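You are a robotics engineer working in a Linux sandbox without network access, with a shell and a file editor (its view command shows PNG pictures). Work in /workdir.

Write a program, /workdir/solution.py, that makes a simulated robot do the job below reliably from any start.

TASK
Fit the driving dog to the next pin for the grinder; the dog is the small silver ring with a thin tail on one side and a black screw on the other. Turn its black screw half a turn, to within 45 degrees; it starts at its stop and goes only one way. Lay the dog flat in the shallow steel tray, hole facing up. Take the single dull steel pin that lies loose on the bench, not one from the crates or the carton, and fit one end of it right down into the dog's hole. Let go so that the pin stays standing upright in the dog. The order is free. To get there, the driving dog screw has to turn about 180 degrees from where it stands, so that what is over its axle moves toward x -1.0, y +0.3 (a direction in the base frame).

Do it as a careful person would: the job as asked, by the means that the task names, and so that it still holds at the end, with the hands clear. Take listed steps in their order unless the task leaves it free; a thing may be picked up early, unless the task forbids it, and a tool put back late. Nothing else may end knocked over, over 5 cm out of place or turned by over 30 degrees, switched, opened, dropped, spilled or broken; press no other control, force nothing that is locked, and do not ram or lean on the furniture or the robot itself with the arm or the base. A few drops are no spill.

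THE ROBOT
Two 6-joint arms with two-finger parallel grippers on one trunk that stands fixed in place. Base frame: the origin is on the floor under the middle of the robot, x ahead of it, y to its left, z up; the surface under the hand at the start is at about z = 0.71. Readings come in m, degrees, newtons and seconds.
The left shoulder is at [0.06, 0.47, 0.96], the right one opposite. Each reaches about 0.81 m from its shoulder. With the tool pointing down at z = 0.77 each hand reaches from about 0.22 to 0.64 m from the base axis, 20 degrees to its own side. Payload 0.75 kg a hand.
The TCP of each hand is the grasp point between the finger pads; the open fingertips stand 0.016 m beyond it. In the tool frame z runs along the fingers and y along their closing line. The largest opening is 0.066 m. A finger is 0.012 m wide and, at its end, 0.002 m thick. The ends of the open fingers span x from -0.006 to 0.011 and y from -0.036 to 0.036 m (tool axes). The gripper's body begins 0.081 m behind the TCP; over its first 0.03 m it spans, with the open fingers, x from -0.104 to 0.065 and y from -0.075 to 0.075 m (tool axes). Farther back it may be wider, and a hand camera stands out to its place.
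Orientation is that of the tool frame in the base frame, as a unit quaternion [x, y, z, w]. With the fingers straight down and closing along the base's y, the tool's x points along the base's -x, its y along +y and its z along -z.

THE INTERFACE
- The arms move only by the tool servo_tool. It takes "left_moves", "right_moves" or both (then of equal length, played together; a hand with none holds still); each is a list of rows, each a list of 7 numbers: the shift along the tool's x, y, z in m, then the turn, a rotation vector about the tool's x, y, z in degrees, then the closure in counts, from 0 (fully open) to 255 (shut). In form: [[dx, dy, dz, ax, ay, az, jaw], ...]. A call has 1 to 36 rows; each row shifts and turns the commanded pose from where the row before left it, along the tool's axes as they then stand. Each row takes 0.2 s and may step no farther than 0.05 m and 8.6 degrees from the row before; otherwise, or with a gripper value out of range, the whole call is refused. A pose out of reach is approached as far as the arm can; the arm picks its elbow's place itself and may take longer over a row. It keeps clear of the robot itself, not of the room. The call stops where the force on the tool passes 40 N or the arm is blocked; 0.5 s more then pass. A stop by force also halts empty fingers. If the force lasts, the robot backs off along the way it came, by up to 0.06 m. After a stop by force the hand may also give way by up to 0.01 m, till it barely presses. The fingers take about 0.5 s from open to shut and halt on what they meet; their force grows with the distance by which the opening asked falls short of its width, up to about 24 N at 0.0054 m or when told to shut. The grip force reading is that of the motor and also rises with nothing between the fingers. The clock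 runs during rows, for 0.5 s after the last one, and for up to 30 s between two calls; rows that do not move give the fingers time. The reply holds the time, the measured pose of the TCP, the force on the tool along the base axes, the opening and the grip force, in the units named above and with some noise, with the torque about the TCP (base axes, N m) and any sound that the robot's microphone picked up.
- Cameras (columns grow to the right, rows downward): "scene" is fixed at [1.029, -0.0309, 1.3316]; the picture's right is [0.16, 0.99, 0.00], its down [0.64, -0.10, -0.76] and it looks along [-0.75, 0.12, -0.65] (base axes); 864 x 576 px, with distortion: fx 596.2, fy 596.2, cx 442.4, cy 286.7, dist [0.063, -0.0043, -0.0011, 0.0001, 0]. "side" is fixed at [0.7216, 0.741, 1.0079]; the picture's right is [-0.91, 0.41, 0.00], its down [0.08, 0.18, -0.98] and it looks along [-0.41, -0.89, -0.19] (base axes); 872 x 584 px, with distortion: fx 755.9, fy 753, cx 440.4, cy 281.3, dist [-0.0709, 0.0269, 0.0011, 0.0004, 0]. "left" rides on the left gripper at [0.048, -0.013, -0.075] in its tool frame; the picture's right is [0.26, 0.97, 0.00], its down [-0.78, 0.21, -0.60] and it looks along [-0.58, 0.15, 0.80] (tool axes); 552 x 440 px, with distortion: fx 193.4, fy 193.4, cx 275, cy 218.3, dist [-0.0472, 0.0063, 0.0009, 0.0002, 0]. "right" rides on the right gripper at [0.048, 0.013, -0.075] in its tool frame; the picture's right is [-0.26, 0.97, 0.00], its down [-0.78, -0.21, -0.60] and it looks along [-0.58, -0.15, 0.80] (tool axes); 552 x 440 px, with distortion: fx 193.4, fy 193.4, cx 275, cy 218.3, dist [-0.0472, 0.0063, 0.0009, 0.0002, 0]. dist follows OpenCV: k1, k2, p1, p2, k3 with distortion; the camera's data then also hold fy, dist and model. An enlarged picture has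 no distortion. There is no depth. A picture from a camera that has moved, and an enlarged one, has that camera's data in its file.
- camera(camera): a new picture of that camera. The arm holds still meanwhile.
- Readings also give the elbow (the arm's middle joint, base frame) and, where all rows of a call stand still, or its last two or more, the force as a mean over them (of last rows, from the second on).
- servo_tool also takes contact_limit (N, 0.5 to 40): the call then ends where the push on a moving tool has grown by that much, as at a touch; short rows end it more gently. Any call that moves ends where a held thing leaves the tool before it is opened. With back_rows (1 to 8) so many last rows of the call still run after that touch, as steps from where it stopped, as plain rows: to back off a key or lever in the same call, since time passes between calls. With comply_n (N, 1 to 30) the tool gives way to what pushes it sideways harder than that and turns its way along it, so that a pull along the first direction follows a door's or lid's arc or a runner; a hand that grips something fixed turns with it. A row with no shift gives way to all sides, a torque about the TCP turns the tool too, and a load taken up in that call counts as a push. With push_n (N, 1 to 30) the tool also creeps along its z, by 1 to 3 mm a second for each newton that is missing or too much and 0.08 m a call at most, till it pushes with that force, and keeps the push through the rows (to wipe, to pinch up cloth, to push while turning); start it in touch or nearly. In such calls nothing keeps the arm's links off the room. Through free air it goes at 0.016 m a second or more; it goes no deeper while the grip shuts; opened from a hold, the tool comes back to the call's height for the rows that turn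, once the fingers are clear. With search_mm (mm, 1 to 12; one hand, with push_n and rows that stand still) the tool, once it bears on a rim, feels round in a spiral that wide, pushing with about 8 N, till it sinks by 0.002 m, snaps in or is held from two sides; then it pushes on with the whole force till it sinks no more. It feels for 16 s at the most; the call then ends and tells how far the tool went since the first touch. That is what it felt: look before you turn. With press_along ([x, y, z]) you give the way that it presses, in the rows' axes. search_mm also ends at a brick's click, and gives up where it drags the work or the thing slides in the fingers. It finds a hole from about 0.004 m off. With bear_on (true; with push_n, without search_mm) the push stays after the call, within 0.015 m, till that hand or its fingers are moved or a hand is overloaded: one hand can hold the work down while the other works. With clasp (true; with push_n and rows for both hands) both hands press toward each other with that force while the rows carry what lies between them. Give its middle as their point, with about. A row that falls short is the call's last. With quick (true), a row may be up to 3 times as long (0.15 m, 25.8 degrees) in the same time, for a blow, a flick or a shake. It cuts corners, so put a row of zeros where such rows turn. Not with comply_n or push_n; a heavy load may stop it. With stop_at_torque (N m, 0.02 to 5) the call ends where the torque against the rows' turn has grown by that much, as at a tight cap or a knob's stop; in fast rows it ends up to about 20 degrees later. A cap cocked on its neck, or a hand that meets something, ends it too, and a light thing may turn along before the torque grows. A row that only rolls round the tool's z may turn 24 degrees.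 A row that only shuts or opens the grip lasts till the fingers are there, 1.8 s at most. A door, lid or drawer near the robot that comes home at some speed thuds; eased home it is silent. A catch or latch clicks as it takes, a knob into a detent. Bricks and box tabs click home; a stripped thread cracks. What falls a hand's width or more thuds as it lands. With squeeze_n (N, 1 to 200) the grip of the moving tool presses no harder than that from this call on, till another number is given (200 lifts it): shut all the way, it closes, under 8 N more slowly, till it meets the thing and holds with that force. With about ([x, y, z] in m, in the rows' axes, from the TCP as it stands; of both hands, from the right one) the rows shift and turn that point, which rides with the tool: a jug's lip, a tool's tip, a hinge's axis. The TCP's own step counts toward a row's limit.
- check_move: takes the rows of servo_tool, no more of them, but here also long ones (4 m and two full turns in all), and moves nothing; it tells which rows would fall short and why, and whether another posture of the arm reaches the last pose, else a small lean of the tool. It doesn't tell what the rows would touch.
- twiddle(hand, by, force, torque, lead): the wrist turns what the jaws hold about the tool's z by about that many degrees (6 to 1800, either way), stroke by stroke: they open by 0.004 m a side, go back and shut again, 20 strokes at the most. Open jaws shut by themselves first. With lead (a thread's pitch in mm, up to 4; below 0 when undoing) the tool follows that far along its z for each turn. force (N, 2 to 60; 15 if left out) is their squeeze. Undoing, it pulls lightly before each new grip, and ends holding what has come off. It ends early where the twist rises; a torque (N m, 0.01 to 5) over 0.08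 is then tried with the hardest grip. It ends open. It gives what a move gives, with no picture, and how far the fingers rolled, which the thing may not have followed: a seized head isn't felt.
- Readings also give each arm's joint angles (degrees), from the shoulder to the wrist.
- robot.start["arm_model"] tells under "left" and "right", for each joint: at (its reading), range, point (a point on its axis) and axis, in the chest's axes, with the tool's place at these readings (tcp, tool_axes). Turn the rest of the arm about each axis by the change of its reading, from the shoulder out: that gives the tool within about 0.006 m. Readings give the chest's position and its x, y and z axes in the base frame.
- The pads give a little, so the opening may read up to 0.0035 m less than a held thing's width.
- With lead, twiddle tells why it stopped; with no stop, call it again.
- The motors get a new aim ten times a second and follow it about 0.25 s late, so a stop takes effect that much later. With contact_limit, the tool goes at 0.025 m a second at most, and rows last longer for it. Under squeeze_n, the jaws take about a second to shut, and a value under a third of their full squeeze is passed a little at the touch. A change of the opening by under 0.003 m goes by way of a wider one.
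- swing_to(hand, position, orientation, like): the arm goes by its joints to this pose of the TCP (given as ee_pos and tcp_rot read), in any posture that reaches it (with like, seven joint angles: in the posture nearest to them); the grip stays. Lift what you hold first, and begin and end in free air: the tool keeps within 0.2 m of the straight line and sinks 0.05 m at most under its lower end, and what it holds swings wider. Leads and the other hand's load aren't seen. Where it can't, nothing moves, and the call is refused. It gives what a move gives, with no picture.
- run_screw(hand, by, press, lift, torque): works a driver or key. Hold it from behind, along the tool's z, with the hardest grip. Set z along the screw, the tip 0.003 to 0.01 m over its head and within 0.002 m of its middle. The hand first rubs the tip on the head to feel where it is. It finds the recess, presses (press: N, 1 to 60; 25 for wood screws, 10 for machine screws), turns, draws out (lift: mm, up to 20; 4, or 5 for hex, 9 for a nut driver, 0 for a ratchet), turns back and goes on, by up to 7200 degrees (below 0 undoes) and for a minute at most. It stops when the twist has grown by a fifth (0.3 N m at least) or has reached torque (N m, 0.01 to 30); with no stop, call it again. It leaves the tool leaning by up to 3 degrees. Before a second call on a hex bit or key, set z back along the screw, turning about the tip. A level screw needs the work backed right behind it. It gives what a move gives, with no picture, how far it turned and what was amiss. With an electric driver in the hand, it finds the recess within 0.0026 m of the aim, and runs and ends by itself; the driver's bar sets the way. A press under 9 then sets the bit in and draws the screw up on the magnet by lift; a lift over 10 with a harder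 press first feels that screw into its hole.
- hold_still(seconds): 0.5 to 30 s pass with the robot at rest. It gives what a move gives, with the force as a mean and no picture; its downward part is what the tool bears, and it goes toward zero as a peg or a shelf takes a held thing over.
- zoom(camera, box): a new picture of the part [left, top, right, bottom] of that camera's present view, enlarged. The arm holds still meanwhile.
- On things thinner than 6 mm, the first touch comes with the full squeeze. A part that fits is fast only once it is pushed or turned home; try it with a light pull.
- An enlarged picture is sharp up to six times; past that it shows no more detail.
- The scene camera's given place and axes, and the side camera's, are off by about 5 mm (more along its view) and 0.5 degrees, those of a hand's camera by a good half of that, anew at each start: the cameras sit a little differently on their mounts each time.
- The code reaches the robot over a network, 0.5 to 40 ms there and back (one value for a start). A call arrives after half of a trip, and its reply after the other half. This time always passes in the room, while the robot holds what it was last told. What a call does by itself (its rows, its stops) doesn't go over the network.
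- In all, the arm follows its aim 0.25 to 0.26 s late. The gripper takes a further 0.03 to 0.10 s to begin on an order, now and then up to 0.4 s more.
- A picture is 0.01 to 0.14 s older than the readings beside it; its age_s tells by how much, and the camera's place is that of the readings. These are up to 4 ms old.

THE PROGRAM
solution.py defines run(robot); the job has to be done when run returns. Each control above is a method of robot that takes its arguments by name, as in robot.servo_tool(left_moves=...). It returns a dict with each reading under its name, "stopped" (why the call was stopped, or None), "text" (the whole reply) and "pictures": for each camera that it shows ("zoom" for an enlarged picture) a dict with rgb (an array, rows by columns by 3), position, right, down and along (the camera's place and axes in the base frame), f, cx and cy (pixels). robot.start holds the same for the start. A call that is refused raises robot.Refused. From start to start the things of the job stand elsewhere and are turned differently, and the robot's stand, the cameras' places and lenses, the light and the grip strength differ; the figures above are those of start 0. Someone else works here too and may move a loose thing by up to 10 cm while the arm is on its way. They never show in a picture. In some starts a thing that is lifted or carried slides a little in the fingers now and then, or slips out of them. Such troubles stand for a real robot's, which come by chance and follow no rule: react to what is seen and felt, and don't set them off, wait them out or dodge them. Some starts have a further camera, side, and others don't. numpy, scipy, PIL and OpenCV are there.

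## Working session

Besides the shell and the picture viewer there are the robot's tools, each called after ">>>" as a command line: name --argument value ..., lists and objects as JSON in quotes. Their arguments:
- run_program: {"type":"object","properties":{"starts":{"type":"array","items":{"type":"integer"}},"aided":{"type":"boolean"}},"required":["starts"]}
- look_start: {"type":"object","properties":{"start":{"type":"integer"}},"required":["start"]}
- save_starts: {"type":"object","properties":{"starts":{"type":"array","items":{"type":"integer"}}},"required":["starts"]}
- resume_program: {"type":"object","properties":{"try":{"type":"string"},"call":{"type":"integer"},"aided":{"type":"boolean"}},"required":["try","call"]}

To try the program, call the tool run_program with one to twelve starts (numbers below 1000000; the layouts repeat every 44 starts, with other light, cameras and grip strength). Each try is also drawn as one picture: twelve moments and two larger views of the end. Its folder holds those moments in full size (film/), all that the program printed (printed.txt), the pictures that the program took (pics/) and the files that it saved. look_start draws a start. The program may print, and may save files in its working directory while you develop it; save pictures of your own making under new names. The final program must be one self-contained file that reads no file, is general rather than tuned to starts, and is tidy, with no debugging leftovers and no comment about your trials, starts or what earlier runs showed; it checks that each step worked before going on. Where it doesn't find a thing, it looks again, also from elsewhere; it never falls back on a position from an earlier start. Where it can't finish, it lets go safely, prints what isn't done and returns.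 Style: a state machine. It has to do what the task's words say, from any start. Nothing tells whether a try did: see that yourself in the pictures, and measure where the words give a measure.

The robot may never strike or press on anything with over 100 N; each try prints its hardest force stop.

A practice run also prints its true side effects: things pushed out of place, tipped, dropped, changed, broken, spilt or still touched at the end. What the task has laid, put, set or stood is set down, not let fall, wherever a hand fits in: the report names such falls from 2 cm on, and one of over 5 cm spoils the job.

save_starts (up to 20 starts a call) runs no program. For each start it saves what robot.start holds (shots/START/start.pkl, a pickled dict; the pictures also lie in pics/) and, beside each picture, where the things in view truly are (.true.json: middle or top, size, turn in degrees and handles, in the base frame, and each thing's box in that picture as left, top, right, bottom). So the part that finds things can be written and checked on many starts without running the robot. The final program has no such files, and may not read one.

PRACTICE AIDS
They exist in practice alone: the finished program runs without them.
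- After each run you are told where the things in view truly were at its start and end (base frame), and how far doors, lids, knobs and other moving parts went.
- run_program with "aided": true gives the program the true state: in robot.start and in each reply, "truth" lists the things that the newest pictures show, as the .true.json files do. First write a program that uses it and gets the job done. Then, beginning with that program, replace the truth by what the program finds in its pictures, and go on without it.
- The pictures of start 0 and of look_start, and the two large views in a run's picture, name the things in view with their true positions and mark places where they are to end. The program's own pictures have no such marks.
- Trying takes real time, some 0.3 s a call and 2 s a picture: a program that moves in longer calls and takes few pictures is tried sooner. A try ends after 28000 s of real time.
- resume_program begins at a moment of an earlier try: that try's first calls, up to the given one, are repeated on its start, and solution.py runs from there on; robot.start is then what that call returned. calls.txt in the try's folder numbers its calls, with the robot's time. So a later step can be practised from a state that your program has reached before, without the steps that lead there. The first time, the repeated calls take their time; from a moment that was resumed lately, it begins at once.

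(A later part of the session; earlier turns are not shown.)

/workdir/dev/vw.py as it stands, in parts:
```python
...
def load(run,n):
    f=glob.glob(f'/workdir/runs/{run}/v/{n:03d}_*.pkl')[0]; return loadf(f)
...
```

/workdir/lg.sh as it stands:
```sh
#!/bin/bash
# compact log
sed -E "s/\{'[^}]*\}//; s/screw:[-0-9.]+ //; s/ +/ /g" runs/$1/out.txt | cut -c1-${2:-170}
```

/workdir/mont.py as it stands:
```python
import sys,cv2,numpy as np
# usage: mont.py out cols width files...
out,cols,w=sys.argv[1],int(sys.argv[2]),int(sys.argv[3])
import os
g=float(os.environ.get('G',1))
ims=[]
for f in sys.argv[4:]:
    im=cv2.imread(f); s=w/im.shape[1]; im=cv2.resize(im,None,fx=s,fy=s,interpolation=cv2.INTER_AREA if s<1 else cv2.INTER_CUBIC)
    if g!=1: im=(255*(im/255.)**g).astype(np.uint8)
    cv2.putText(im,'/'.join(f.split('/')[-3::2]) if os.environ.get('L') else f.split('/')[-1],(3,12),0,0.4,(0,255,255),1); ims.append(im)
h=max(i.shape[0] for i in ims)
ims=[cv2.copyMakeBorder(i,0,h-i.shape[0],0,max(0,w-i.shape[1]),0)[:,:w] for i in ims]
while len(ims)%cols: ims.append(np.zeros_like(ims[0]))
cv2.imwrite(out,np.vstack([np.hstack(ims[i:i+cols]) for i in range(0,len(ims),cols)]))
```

```bash
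cd /workdir; for s in 0 4 40 28; do echo "#### $s"; ./lg.sh 036_start$s 175 | sed -n '/AIM_PIN/,$p' | grep -E "nudge|hover|gauge|SETBACK|stands" | sed -E 's/dog:\[([^]]*), 0.72.\],y[^ ]*/\1/; s/nudge//'; done
```

```text
#### 0
 gauge [-5.68 2.6 26.43] expected [-0.81 1.36 27.49] residuals [ 0.02 0.12 0.04 -0.13] lean [-0.42 0.35] [0. 0.]
 gauge [-2.2 2.09 12.62] expected [-1.37 1.84 13.09] residuals [-0.03 -0.28 -0.08 -0.01] lean [0.27 0.02] [-0. -0.]
 hover (-3.2 0.8 5.7|14 -0) 0.531, 0.123 0.732
  -3 0 1 14 (-2.6 0.5 3.8|14 -0) 0.531, 0.123 ,0.73
  -2 0.7 2 14 (-2.4 0.8 1.9|14 -0) 0.531, 0.123 0.728
  -1 -0.7 3 14 (-0.1 -0.9 -1.6|14 0) 0.531, 0.123 0.725
  0 0.5 4 14 (-0.5 1.3 1.0|14 -0) 0.531, 0.123 0.727
  1 0 6 14 (-0.2 1.6 0.9|14 -0) 0.531, 0.123 0.727
  0 0 7 10 (-2.0 -1.1 -4.1|10 0) 0.53, 0.124 0.723
  0 0 8 6 (-1.0 -0.1 -5.0|6 -0) 0.532, 0.123 0.723
  0 0 10 3 (-0.8 -0.0 -5.7|3 -0) 0.532, 0.123 0.723
  0 0 13 1 (-1.1 0.3 -5.9|1 -0) 0.532, 0.124 0.724
  0 0 17 0 (-0.3 0.7 -5.9|0 -0) 0.532, 0.124 0.724
  0 0 20 -1.5 (-0.7 0.5 -6.1|-1 -0) 0.532, 0.124 0.724
  0 0 20 1.5 (-0.9 1.2 -5.8|1 -1) 0.533, 0.124 0.724
  0 0 20 0 (-0.1 0.9 -6.1|-0 -0) 0.533, 0.124 0.724
SETBACK the pin has not gone down the hole
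 gauge [-6.28 0.94 25.05] expected [-0.85 -0.91 25.24] residuals [ 0. 0.03 0.01 -0.04] lean [-0.26 0.39] [0. 0.]
 gauge [-3.39 2.31 14.1 ] expected [-3.28 2.39 14.22] residuals [-0.02 -0.12 -0.03 0.04] lean [-0.34 0.08] [-0. -0.]
 hover (-3.2 -0.2 5.2|14 0) 0.533, 0.123 0.731
  -3 0 1 14 (-2.3 0.1 -0.1|14 0) 0.533, 0.123 0.726
  -2 0.7 2 14 (-2.7 1.4 0.2|14 -0) 0.533, 0.123 0.726
  -1 -0.7 3 14 (0.2 3.5 2.3|14 -1) 0.533, 0.123 0.728
  0 0.5 4 14 (0.1 1.9 0.9|14 -0) 0.533, 0.123 0.727
  1 0 6 14 (1.3 0.9 -1.5|14 -0) 0.533, 0.124 0.725
  0 0 7 10 (0.2 1.6 -3.1|10 -0) 0.534, 0.124 0.724
  0 0 8 6 (-0.2 1.9 -4.3|6 -0) 0.534, 0.124 0.724
  0 0 10 3 (-0.6 2.3 -4.9|3 -0) 0.535, 0.125 0.724
  0 0 13 1 (-0.1 1.9 -5.6|1 -0) 0.535, 0.125 0.724
  0 0 17 0 (0.0 1.6 -5.7|0 -0) 0.535, 0.125 0.724
  0 0 20 -1.5 (0.3 1.5 -5.8|-1 -0) 0.535, 0.125 0.724
  0 0 20 1.5 (-0.1 2.4 -5.4|1 -1) 0.535, 0.125 0.724
  0 0 20 0 (0.2 2.1 -5.6|-0 -1) 0.535, 0.125 0.724
SETBACK the pin has not gone down the hole
 gauge [-7.1 0.68 26.54] expected [ 0.44 0.02 26.54] residuals [ 0.06 0.39 0.13 -0.37] lean [-0.33 0.49] [0. 0.]
 gauge [-3.15 2.94 13.39] expected [-2.81 2.97 13.67] residuals [ 0.03 0.11 0.05 -0.25] lean [-0.01 0.04] [0. 0.]
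 hover (-2.9 -0.8 5.1|14 0) 0.536, 0.124 0.731
  -3 0 1 14 (-2.6 -0.2 0.6|14 -0) 0.536, 0.124 0.727
  -2 0.7 2 14 (-1.2 2.9 3.3|14 -0) 0.536, 0.124 ,0.73
  -1 -0.7 3 14 (-1.2 0.2 -0.6|14 -0) 0.536, 0.124 0.726
  0 0.5 4 14 (-0.7 2.9 -1.2|14 -1) 0.536, 0.126 0.725
  1 0 6 14 (-0.9 1.8 -2.7|14 -0) 0.536, 0.125 0.724
  0 0 7 10 (-0.6 1.4 -5.6|10 -0) 0.536, 0.125 0.721
  0 0 8 6 (-1.6 0.5 -7.3|6 0) 0.535, 0.125 0.721
  0 0 10 3 (-2.0 0.9 -7.5|3 0) 0.535, 0.126 0.721
  0 0 13 1 (-1.0 0.9 -8.5|1 -0) 0.536, 0.126 0.721
  0 0 17 0 (-0.8 -0.2 -13.0|0 0) 0.536, 0.125 0.717
  0 0 20 -1.5 (-1.9 0.4 -16.0|-1 -0) 0.535, 0.125 0.714
  0 0 20 1.5 (-0.1 2.9 -15.7|1 -1) 0.538, 0.125 0.714
 gauge [ 6.66 -5.07 134.14] expected [ 3.13 -2.24 134.19] residuals [-0.25 5.1 -0.86 0.06 -0.61 -4.57] lean [ 0.74 -0.17] [-0.03 -0.02 -0.01]
 gauge [ 3.75 -0.43 134.46] expected [ 0. 0. 136.] residuals [-0.1 4. -0.18 0.08 -0.19 -2.82] lean [0.42 0.04] [-0.02 -0.02 -0.01]
 stands [ 2.64 -0.53 -15.54] 0.4247041197861173
#### 4
 gauge [ 8.32 -3.45 23.24] expected [ 0.16 0.74 26.91] residuals [ 0.01 0.02 -0. -0.04] lean [0.1 0.28] [-0. -0.]
 gauge [-2.58 1.38 12.13] expected [-2.35 1.31 12.89] residuals [ 0.29 -10.43 -0.45 0.07 -0.04 -0.38] lean [-0.51 -0.37] [-0.79 0.78 0.08]
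 hover (-3.3 -0.3 4.6|14 -0) 0.509, 0.001 ,0.73
  -3 0 1 14 (-3.2 -0.1 1.6|14 -0) 0.509, 0.001 0.727
  -2 0.7 2 14 (-1.9 1.2 0.5|14 -0) 0.509, 0.001 0.726
  -1 -0.7 3 14 (-1.5 -0.3 -1.9|14 -0) 0.507, 0.0 0.723
  0 0.5 4 14 (1.0 1.4 -1.6|14 -0) 0.51, -0.001 0.724
  1 0 6 14 (0.5 1.2 -2.6|14 -0) 0.51, 0.0 0.723
  0 0 7 10 (1.1 1.5 -5.1|10 -0) 0.509, -0.001 0.719
  0 0 8 6 (1.9 2.3 -5.6|6 -0) 0.509, 0.0 0.718
  0 0 10 3 (2.6 2.1 -6.2|3 -0) 0.509, 0.0 0.718
  0 0 13 1 (1.8 1.6 -7.0|1 -0) 0.507, 0.0 0.717
  0 0 17 0 (1.4 1.6 -8.1|0 -0) 0.506, 0.0 0.715
  0 0 20 -1.5 (1.0 1.0 -9.0|-1 -0) 0.505, 0.0 0.714
  0 0 20 1.5 (-0.1 1.4 -9.9|1 -0) 0.505, 0.001 0.714
  0 0 20 0 (0.2 1.7 -9.4|-0 -0) 0.506, 0.001 0.714
 gauge [ -2.1 5.23 139.14] expected [ 0.46 0.96 140.61] residuals [-0.15 -0.14 0.29 -0.32 0.06 0.75] lean [1.21 0.69] [-0.02 0.02 0. ]
 gauge [ -3.61 3.06 139.06] expected [ 0. 0. 136.] residuals [-0.16 0.1 0.26 -0.59 0.04 0.79] lean [-0.08 0.1 ] [-0.01 0.01 0. ]
 stands [ -3.39 2.79 -10.94] 0.1310357963572459
#### 40
 gauge [-0.88 -1. 27.01] expected [-0.19 -0.3 25.94] residuals [ 0.15 -0.08 0.27 -0.01 0.04 0.07] lean [1. 0.97] [-0.35 -0.35 -0.05]
 gauge [-2.25 -1.99 12.79] expected [-2.21 -2.04 12.97] residuals [ 0.09 0.09 0.13 -0.17 0. 0.08] lean [-0.03 0.02] [-0.37 -0.36 -0.08]
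 hover (-3.3 -0.1 4.4|14 -0) 0.476, -0.074 ,0.73
  -3 0 1 14 (-3.3 -0.4 0.3|14 0) 0.476, -0.074 0.726
  -2 0.7 2 14 (-1.0 -0.0 -0.5|14 -0) 0.476, -0.074 0.726
  -1 -0.7 3 14 (-1.2 -0.8 -2.8|14 -0) 0.476, -0.074 0.723
  0 0.5 4 14 (0.4 -0.3 -2.3|14 0) 0.476, -0.074 0.724
  1 0 6 14 (2.3 0.3 -2.2|14 -0) 0.478, -0.073 0.724
  0 0 7 10 (0.1 0.3 -5.0|10 -0) 0.477, -0.073 0.721
  0 0 8 6 (1.0 -0.2 -7.1|6 -0) 0.477, -0.073 ,0.72
  0 0 10 3 (-0.6 0.2 -9.1|3 0) 0.476, -0.073 0.718
  0 0 13 1 (0.9 0.2 -12.4|1 0) 0.476, -0.072 0.715
  0 0 17 0 (2.3 0.4 -13.7|-0 0) 0.478, -0.072 0.714
  0 0 20 -1.5 (2.7 -0.0 -13.4|-2 -0) 0.478, -0.072 0.714
 gauge [ -3.08 -3. 136.24] expected [ -2.25 -1.43 136.51] residuals [ 0.19 1.19 0.76 -0.06 0.61 -2.19] lean [ 0.41 -0.12] [-0.32 -0.25 -0.26]
 gauge [ 0.91 -0.13 136.2 ] expected [ 0. 0. 136.] residuals [ 0.14 0.59 1.35 0.09 0.38 -1.04] lean [0.45 0.1 ] [-0.29 -0.24 -0.22]
 stands [ -0.26 -0.39 -13.79] 0.4566870455456921
#### 28
 gauge [ 0.91 -0.22 28.6 ] expected [ 1.75 1.13 27.96] residuals [-0.08 -0.03 -0.14 0.01] lean [ 5.15 -2.12] [0.1 0.1]
 gauge [-2.3 -0.77 13.63] expected [-2.52 -1.17 13.74] residuals [ 0.01 4.16 0.02 -0.24 -0.05 0.04] lean [-4.09 2.9 ] [-0.07 -0.07 -0.01]
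 hover (-2.7 0.3 5.3|14 0) 0.523, -0.049 0.731
  -3 0 1 14 (-3.6 0.0 -0.0|14 0) 0.523, -0.049 0.726
  -2 0.7 2 14 (-1.0 0.4 -0.2|14 -0) 0.523, -0.049 0.726
  -1 -0.7 3 14 (-0.5 -0.5 -3.5|14 0) 0.523, -0.049 0.722
  0 0.5 4 14 (0.8 -0.1 -4.0|14 0) 0.524, -0.048 0.722
  1 0 6 14 (0.8 0.2 -4.6|14 -0) 0.524, -0.048 0.721
  0 0 7 10 (1.9 -0.2 -5.4|10 0) 0.525, -0.048 0.721
  0 0 8 6 (0.7 0.2 -7.3|6 -0) 0.524, -0.048 0.719
  0 0 10 3 (3.3 0.1 -6.1|3 -0) 0.526, -0.048 0.721
  0 0 13 1 (0.5 -0.1 -9.9|1 0) 0.524, -0.049 0.718
  0 0 17 0 (0.7 -0.8 -13.2|-0 0) 0.524, -0.05 0.714
  0 0 20 -1.5 (3.5 -0.2 -13.2|-2 -0) 0.526, -0.049 0.714
 gauge [ -3.03 -1.85 135.93] expected [ -1.05 -1.15 136.73] residuals [ 0.12 1.21 0.36 -0.27 0.27 -1.58] lean [0.11 0.16] [-0.13 -0.1 -0.1 ]
 gauge [ 0.55 0.23 135.94] expected [ 0. 0. 136.] residuals [ 0.15 0.47 0.69 -0.12 0.4 -0.52] lean [0.1 0.14] [-0.15 -0.12 -0.1 ]
 stands [ 0.3 -0.13 -14.05] 0.16701375402529645
```

```bash
cd /workdir; ./lg.sh 036_start4 150 | sed -n '/AIM_PIN/,$p' | grep -vE "nudge|hover"; V=runs/036_start4/v; python3 mont.py pics/a.png 4 400 $(ls $V/*stick.jpg $V/*ring.jpg | sort | sed -n '1,12p;19,24p')
```

```text
== AIM_PIN c=80 t=168 [0.066, 0.0115] dog:[0.509, 0.001, 0.721],y-36.0,t0,0.714 pin:[0.368, -0.129, 0.755],y-36.0,t0,0.749
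 travel right [ 40.32 44.48 87.64 -48.6 -16.62 58.15] miss [-0.06 -0.19 -0.01 -0.5 -0.07 0.35]
 travel left [44.96 24.19 98.17 -1.32 35.54 -3.45] miss [ 0.02 0.61 -0.12 0.02 0.29 0.05]
 [24] left tray q=0.74 seen=0.81 off [ 1.6 -1.5 -3.3 -0.6 0.1 -0.1]
 sight left tray [-1.62 1.52 3.29 0.56 -0.05 0.11] 0.5
 [25] left dog q=0.71 seen=1.00 off [-0.5 1.3 1.1 0.2 0.1 0. ]
 sight left dog [ 0.5 -1.26 -1.14 -0.18 -0.07 -0.02] 0.4
 [26] scene dog q=0.75 seen=0.78 off [-3.7 1.9 2.9 0.1 0.2 -0.2]
 sight scene dog [ 3.66 -1.87 -2.88 -0.15 -0.17 0.23] 0.5
 [27] right pin q=0.72 seen=0.93 off [-1.1 -1.4 0.5 1.3 -0.7 -0.4]
== LINE_UP c=88 t=183 [0.066, 0.0115] dog:[0.509, 0.001, 0.721],y-36.0,t0,0.714 pin:[0.545, -0.025, 0.828],y-41.0,t89,0.754
 [28] scene stick q=0.60 seen=0.14 off [ 1.4 0.8 0.9 -0.4 0.1 0.1]
 [29] scene ring q=0.77 seen=0.80 off [-2.1 1.6 1.8 0.2 0.1 -0.1]
 [30] left stick q=0.66 seen=0.40 off [ 7.3 -2.9 -2.7 -0.9 -0.5 0.1]
 [31] left ring q=0.68 seen=1.00 off [-0.6 0.5 1.1 0.1 0.1 0. ]
 [32] right stick q=0.82 seen=0.43 off [ 0.4 1. -0.9 -0.1 -0.2 -0. ]
 [33] right ring q=0.60 seen=0.49 off [-8.8 4.8 4.8 0.2 0.2 0.9]
 gauge [ 8.32 -3.45 23.24] expected [ 0.16 0.74 26.91] residuals [ 0.01 0.02 -0. -0.04] lean [0.1 0.28] [-0. -0.]
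 [34] scene stick q=0.56 seen=0.20 off [-5.7 2.5 -9.2 1.4 -0.5 -0.3]
 [35] scene ring q=0.76 seen=0.77 off [-2.2 1.7 2. 0.2 0.1 -0.2]
 [36] left stick q=0.72 seen=0.41 off [ 1.1 -1.3 -2.5 -0.9 -0.7 0.1]
 [37] left ring q=0.68 seen=0.89 off [-0.3 0.7 0.8 0.1 0. 0. ]
 [38] right stick q=0.79 seen=0.43 off [-6.9 5.5 3.3 -0.9 1. 0.3]
 [39] right ring q=0.71 seen=0.72 off [-8.1 5. 4.9 0.3 -0.4 1.3]
 gauge [-2.58 1.38 12.13] expected [-2.35 1.31 12.89] residuals [ 0.29 -10.43 -0.45 0.07 -0.04 -0.38] lean [-0.51 -0.37] [-0.79 0.78 0.08]
== ENTER c=96 t=195 [0.066, 0.0115] dog:[0.509, 0.001, 0.721],y-36.0,t0,0.714 pin:[0.534, -0.019, 0.812],y-35.0,t87,0.737
== SEAT c=102 t=208 [0.066, 0.0115] dog:[0.51, 0.0, 0.721],y-34.0,t0,0.714 pin:[0.538, -0.019, 0.797],y-34.0,t87,0.723
 [40] scene stick q=0.47 seen=0.53 off [-1.7 0.2 -5.6 -0.4 1.6 0. ]
 [41] scene ring q=0.71 seen=0.83 off [-4. 2.2 1.2 0. -0. 3.4]
 [42] left stick q=0.69 seen=0.74 off [ 2.5 -4. -4.9 -1.4 0.5 -0. ]
 [43] left ring q=0.55 seen=0.84 off [-3.2 1.8 0.5 0.3 0.2 3.2]
 [44] right stick q=0.83 seen=0.74 off [-7.9 5. 0.7 1.2 -1.1 0. ]
 [45] right ring q=0.65 seen=0.93 off [-7.4 6. 6.6 0.4 -0.8 3.5]
 gauge [ -2.1 5.23 139.14] expected [ 0.46 0.96 140.61] residuals [-0.15 -0.14 0.29 -0.32 0.06 0.75] lean [1.21 0.69] [-0.02 0.02 0. ]
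== RELEASE c=113 t=222 [0.066, 0.0115] dog:[0.506, 0.001, 0.721],y-32.0,t0,0.714 pin:[0.521, -0.007, 0.789],y26.0,t89,0.714
== INSPECT c=116 t=232 [0.066, 0.066] dog:[0.506, 0.002, 0.721],y-33.0,t0,0.714 pin:[0.519, -0.007, 0.789],y107.0,t90,0.714
 [46] scene stick q=0.46 seen=0.53 off [-0.9 0.1 -2.3 1.6 2. -0. ]
 [47] scene ring q=0.73 seen=0.83 off [-3.5 2.2 0.8 0.1 0.1 2.9]
 [48] left stick q=0.70 seen=0.81 off [ 1.7 -3. -0.3 -0.2 -0.2 0. ]
 [49] left ring q=0.58 seen=0.84 off [-2.8 1.6 0.5 0.1 0.1 2.8]
 [50] right stick q=0.75 seen=0.83 off [-7. 7.4 8.8 0.5 -0.8 -0. ]
 [51] right ring q=0.64 seen=0.94 off [-7.2 7. 7.2 0.5 -0.5 3.7]
 gauge [ -3.61 3.06 139.06] expected [ 0. 0. 136.] residuals [-0.16 0.1 0.26 -0.59 0.04 0.79] lean [-0.08 0.1 ] [-0.01 0.01 0. ]
 stands [ -3.39 2.79 -10.94] 0.1310357963572459
== FINISH c=119 t=232 [0.066, 0.066] dog:[0.506, 0.002, 0.721],y-33.0,t0,0.714 pin:[0.519, -0.007, 0.789],y107.0,t90,0.714
bias [array([-1.05, -0.07, 0.13, 2.77, 0. , 0.2 ]), array([-0.64, -0.17, -0.13, 0.55, 1.43, -2.01])] 0.7095455171823066
 travel left [10. 5. 85. 0. 85. 0.] miss [ 0.03 0.22 0.04 0.11 0.12 -0.3 ]
 travel right [10. 5. 85. 0. 85. 0.] miss [ 0.02 0.61 -0.17 -0.09 0.22 0. ]
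```

View /workdir/pics/a.png

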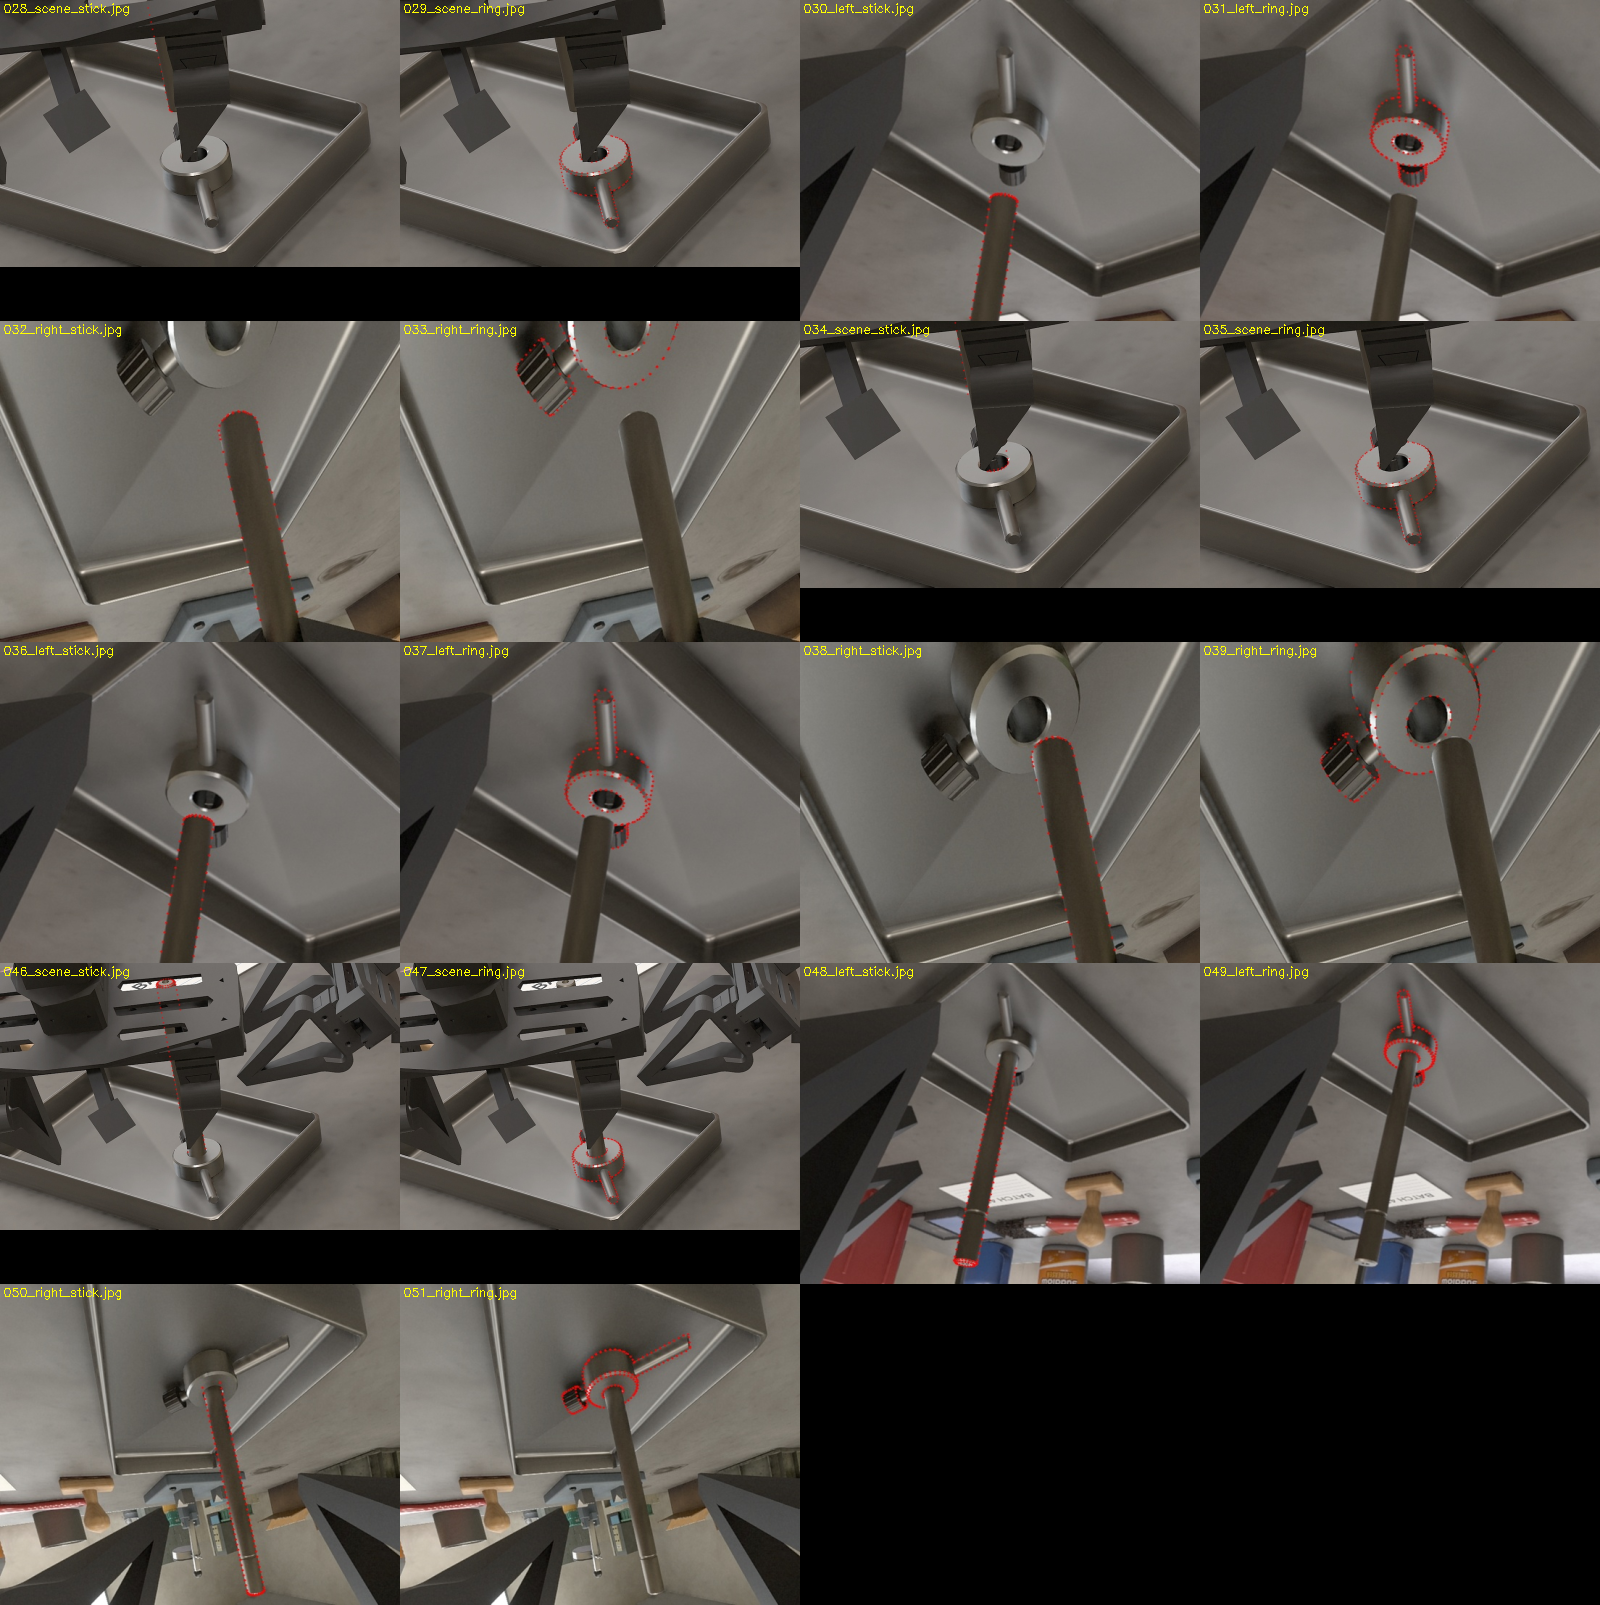

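```bash
cd /workdir/dev; cat > t18.py <<'EOF'
import pickle,sys,numpy as np
np.set_printoptions(precision=2,suppress=True,linewidth=200,sign=' ',floatmode='fixed')
M=pickle.load(open(f'/workdir/runs/{sys.argv[1]}/moves.pkl','rb'))
a,b=int(sys.argv[2]),int(sys.argv[3]); k=[1,2,4]
for m in M:
    if a<=m['call']<=b:
        print(m['call'],m['side'][0],'F' if m['free'] else '-',(m['load'] or '-')[0],m['goal'][k].round(),'d',(m['goal']-m['began'])[k],'w',m['way'][k].round(1),'miss',(m['got']-m['goal'])[k],'tr',m['trim'][k[:2]],'ld',m['lead'][k[:2]])
EOF
grep -E "^==" ../runs/036_start0/out.txt | cut -c1-24 | tr '\n' ' '; python3 t18.py 036_start0 0 140 | grep " r " | sed 's/\.00//g; s/  */ /g'
```

```text
== PREPARE c=0 t=0 {} [0 == SURVEY c=2 t=0 {} [0. == CHOOSE c=9 t=0 {'tray == REACH c=9 t=0 {'tray' == GRIP c=14 t=34 {'tray == RECOVER c=22 t=49 {'t == SURVEY c=26 t=54 {'tr == CHOOSE c=28 t=54 {'tr == REACH c=28 t=54 {'tra == GRIP c=31 t=62 {'tray == CHOOSE c=40 t=76 {'tr == OFFER_SCREW c=40 t=76 == TURN_SCREW c=44 t=89  == CHOOSE c=69 t=146 {'t == LAY_DOG c=69 t=146 {' == CHOOSE c=85 t=180 {'t == REACH c=85 t=180 {'tr == GRIP c=90 t=196 {'tra == CHOOSE c=98 t=208 {'t == AIM_PIN c=98 t=208 {' == LINE_UP c=106 t=222 { == ENTER c=113 t=234 {'t == SEAT c=119 t=246 {'tr == RECOVER c=127 t=261 { == SURVEY c=128 t=263 {' == CHOOSE c=128 t=263 {' == AIM_PIN c=128 t=263 { == LINE_UP c=138 t=278 { == ENTER c=145 t=290 {'t == SEAT c=153 t=307 {'tr == RECOVER c=161 t=322 { == SURVEY c=162 t=324 {' == CHOOSE c=162 t=324 {' == AIM_PIN c=162 t=324 { == LINE_UP c=172 t=340 { == ENTER c=183 t=359 {'t == SEAT c=191 t=376 {'tr == RELEASE c=201 t=390 { == INSPECT c=204 t=399 { == FINISH c=207 t=399 {' 11 r F - [ 5 85 85] d [-19.76 9.31 4.84] w [-0.90 -1 0.80] miss [ 0.47 -0.14 -0.01] tr [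 0 0] ld [ 1.10 0.33]
47 r F - [ 41 94 -59] d [ 35.92 8.92 -143.61] w [ 1 -1 -1] miss [-0.51 0.45 0.05] tr [-0.14 0.02] ld [ 1.23 0.31]
49 r F - [ 47 89 -57] d [ 5.99 -5.39 1.53] w [ 1 -1 1] miss [ 0.02 -0.18 0.32] tr [ 0.01 -0.05] ld [ 1.38 0.38]
53 r F - [ 47 90 -57] d [-0.11 1.09 -0.38] w [-0.10 0.50 -0.20] miss [-0.04 -0.01 0.22] tr [ 0 -0.02] ld [ 1.37 0.35]
54 r F - [ 47 90 -57] d [ 0.04 0.02 -0.21] w [ 0.50 0.30 -1] miss [-0.01 -0.05 0.03] tr [ 0.01 -0.02] ld [ 1.37 0.35]
57 r F - [ 49 88 -56] d [ 1.95 -1.60 1.36] w [ 1 -1 1] miss [ 0.21 -0.21 0.28] tr [ 0.02 -0.01] ld [ 1.37 0.35]
58 r F - [ 49 88 -56] d [-0.21 0.21 -0.28] w [-1 1 -1] miss [-0.02 -0.02 0.07] tr [-0.05 0.02] ld [ 1.31 0.32]
61 r F - [ 48 88 -56] d [-0 0.06 -0.03] w [-0 0.80 -0.40] miss [-0.01 -0.05 0.01] tr [-0.04 0.02] ld [ 1.30 0.32]
63 r - - [ 48 88 -56] d [-0.05 -0.18 -0.02] w [-0.10 -0.20 0] miss [ 0.03 0.05 0.09] tr [-0.04 0.03] ld [ 1.30 0.33]
64 r - - [ 49 87 -56] d [ 0.14 -0.63 -0.20] w [ 0.20 -0.70 -0.30] miss [-0.17 0.19 0.15] tr [-0.04 0.03] ld [ 1.30 0.33]
65 r - - [ 49 87 -56] d [ 0.50 -0.76 -0.30] w [ 0.50 -0.70 -0.20] miss [-0.28 -0.02 0.19] tr [-0.04 0.03] ld [ 1.30 0.33]
66 r - - [ 49 87 -56] d [ 0.57 -0.20 -0.28] w [ 0.50 -0.10 -0.10] miss [-0.34 0.02 0.14] tr [-0.04 0.03] ld [ 1.30 0.33]
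68 r F - [ 44 90 -60] d [-5.12 3.81 -3.71] w [-1 1 -1] miss [-0.37 0.03 -0.20] tr [-0.04 0.03] ld [ 1.30 0.33]
72 r F - [ 5 85 85] d [-38.39 -5.43 145] w [ 1 -1 1] miss [ 0.10 0.17 -0.02] tr [ 0.07 0.03] ld [ 1.19 0.32]
89 r F - [ 37 88 75] d [32.49 3.42 -9.73] w [ 1 -1 -1] miss [-0.07 -0.13 0.16] tr [ 0.04 0] ld [ 1.16 0.35]
92 r F - [ 41 93 67] d [ 3.61 4.91 -8.65] w [ 1 1 -1] miss [ 0.40 -0.28 0.04] tr [ 0.06 0.02] ld [ 1.18 0.33]
94 r F - [ 43 96 62] d [ 1.85 2.66 -4.68] w [ 1 1 -1] miss [-0.12 -0.01 -0.01] tr [-0.06 0.06] ld [ 1.06 0.37]
95 r F - [ 43 96 62] d [ 0.12 0.02 -0] w [ 1 0.20 -0] miss [-0.11 0.06 -0.12] tr [-0.02 0.07] ld [ 1.10 0.37]
97 r F p [ 38 96 67] d [-5.46 0.69 4.72] w [-1 1 1] miss [ 0.36 -0.15 -0.20] tr [ 0.01 0.06] ld [ 1.13 0.37]
100 r F p [ 60 60 -14] d [ 21.58 -36.18 -79.91] w [ 1 -1 -1] miss [-0.41 -0.23 0.23] tr [-0.09 0.08] ld [ 1.24 0.40]
107 r F p [ 60 60 -14] d [ 0.96 0.17 -0.53] w [ 1 1 -1] miss [-0.04 -0.21 0.04] tr [ 0.03 0.11] ld [ 1.36 0.36]
110 r F p [ 62 58 -14] d [ 2.25 -1.72 -0.59] w [ 1 -1 -1] miss [-0.18 -0.07 0.09] tr [ 0.04 0.15] ld [ 1.37 0.39]
111 r F p [ 62 58 -14] d [ 0.18 0.08 -0.10] w [ 1 0.70 -0.90] miss [-0.04 0.15 -0.21] tr [ 0.10 0.16] ld [ 1.43 0.38]
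114 r F p [ 63 58 -15] d [ 1.06 -0.57 -0.33] w [ 1 -1 -1] miss [ 0.09 -0.21 -0.16] tr [ 0.11 0.13] ld [ 1.44 0.37]
115 r - p [ 64 58 -15] d [ 0.42 -0.04 -0.06] w [ 1 -0.40 -0.50] miss [-0.26 -0.03 0.26] tr [ 0.08 0.16] ld [ 1.41 0.33]
116 r - p [ 64 57 -15] d [ 0.64 -0.37 -0.30] w [ 1 -1 -1] miss [-0.31 0.23 -0.12] tr [ 0.08 0.16] ld [ 1.41 0.33]
117 r - p [ 64 58 -16] d [ 0.24 0.34 -0.33] w [ 1 1 -1] miss [-0.22 0.14 0.14] tr [ 0.08 0.16] ld [ 1.41 0.33]
118 r - p [ 65 57 -16] d [ 0.64 -0.74 -0.06] w [ 1 -1 -0.70] miss [-0.54 0.22 0.15] tr [ 0.08 0.16] ld [ 1.41 0.33]
119 r - p [ 64 57 -16] d [ 0.34 0.10 -0.30] w [ 1 0.90 -1] miss [-0.29 -0.05 0.11] tr [ 0.08 0.16] ld [ 1.41 0.33]
120 r - p [ 64 57 -13] d [-0.09 -0.30 2.65] w [-0.40 -1 1] miss [-0.05 0.11 0.04] tr [ 0.08 0.16] ld [ 1.41 0.33]
121 r - p [ 64 56 -11] d [ 0.39 -0.88 2.28] w [ 1 -1 1] miss [-0.41 0.36 -0.06] tr [ 0.08 0.16] ld [ 1.41 0.33]
122 r - p [64 56 -9] d [ 0.54 -0.93 1.69] w [ 1 -1 1] miss [-0.53 0.58 -0.39] tr [ 0.08 0.16] ld [ 1.41 0.33]
123 r - p [65 55 -8] d [ 0.63 -0.98 1.32] w [ 1 -1 1] miss [-0.52 0.47 -0.32] tr [ 0.08 0.16] ld [ 1.41 0.33]
124 r - p [65 55 -8] d [ 0.57 -0.67 0.71] w [ 1 -1 1] miss [-0.49 0.30 -0.10] tr [ 0.08 0.16] ld [ 1.41 0.33]
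125 r - p [65 55 -7] d [ 0.55 -0.62 0.60] w [ 1 -1 1] miss [-0.52 0.45 -0.32] tr [ 0.08 0.16] ld [ 1.41 0.33]
126 r - p [65 55 -8] d [ 0.46 0.20 -0.86] w [ 1 1 -1] miss [-0.46 0.25 -0.23] tr [ 0.08 0.16] ld [ 1.41 0.33]
127 r - p [65 55 -8] d [ 0.45 -0.57 0.91] w [ 1 -1 1] miss [-0.42 0.21 -0.10] tr [ 0.08 0.16] ld [ 1.41 0.33]
128 r - p [60 57 -6] d [-3.69 1.47 2.21] w [-1 1 1] miss [-0.07 0.05 0.20] tr [ 0.08 0.16] ld [ 1.41 0.33]
132 r F p [ 60 59 -14] d [-0.33 2.45 -8.24] w [ 0 -0 -1] miss [ 0.23 0.12 0.10] tr [ 0.08 0.16] ld [ 1.41 0.33]
139 r F p [ 60 60 -13] d [-0.02 0.21 0.21] w [-0.10 1 1] miss [-0.12 0.26 -0.01] tr [ 0.01 0.15] ld [ 1.41 0.34]
```

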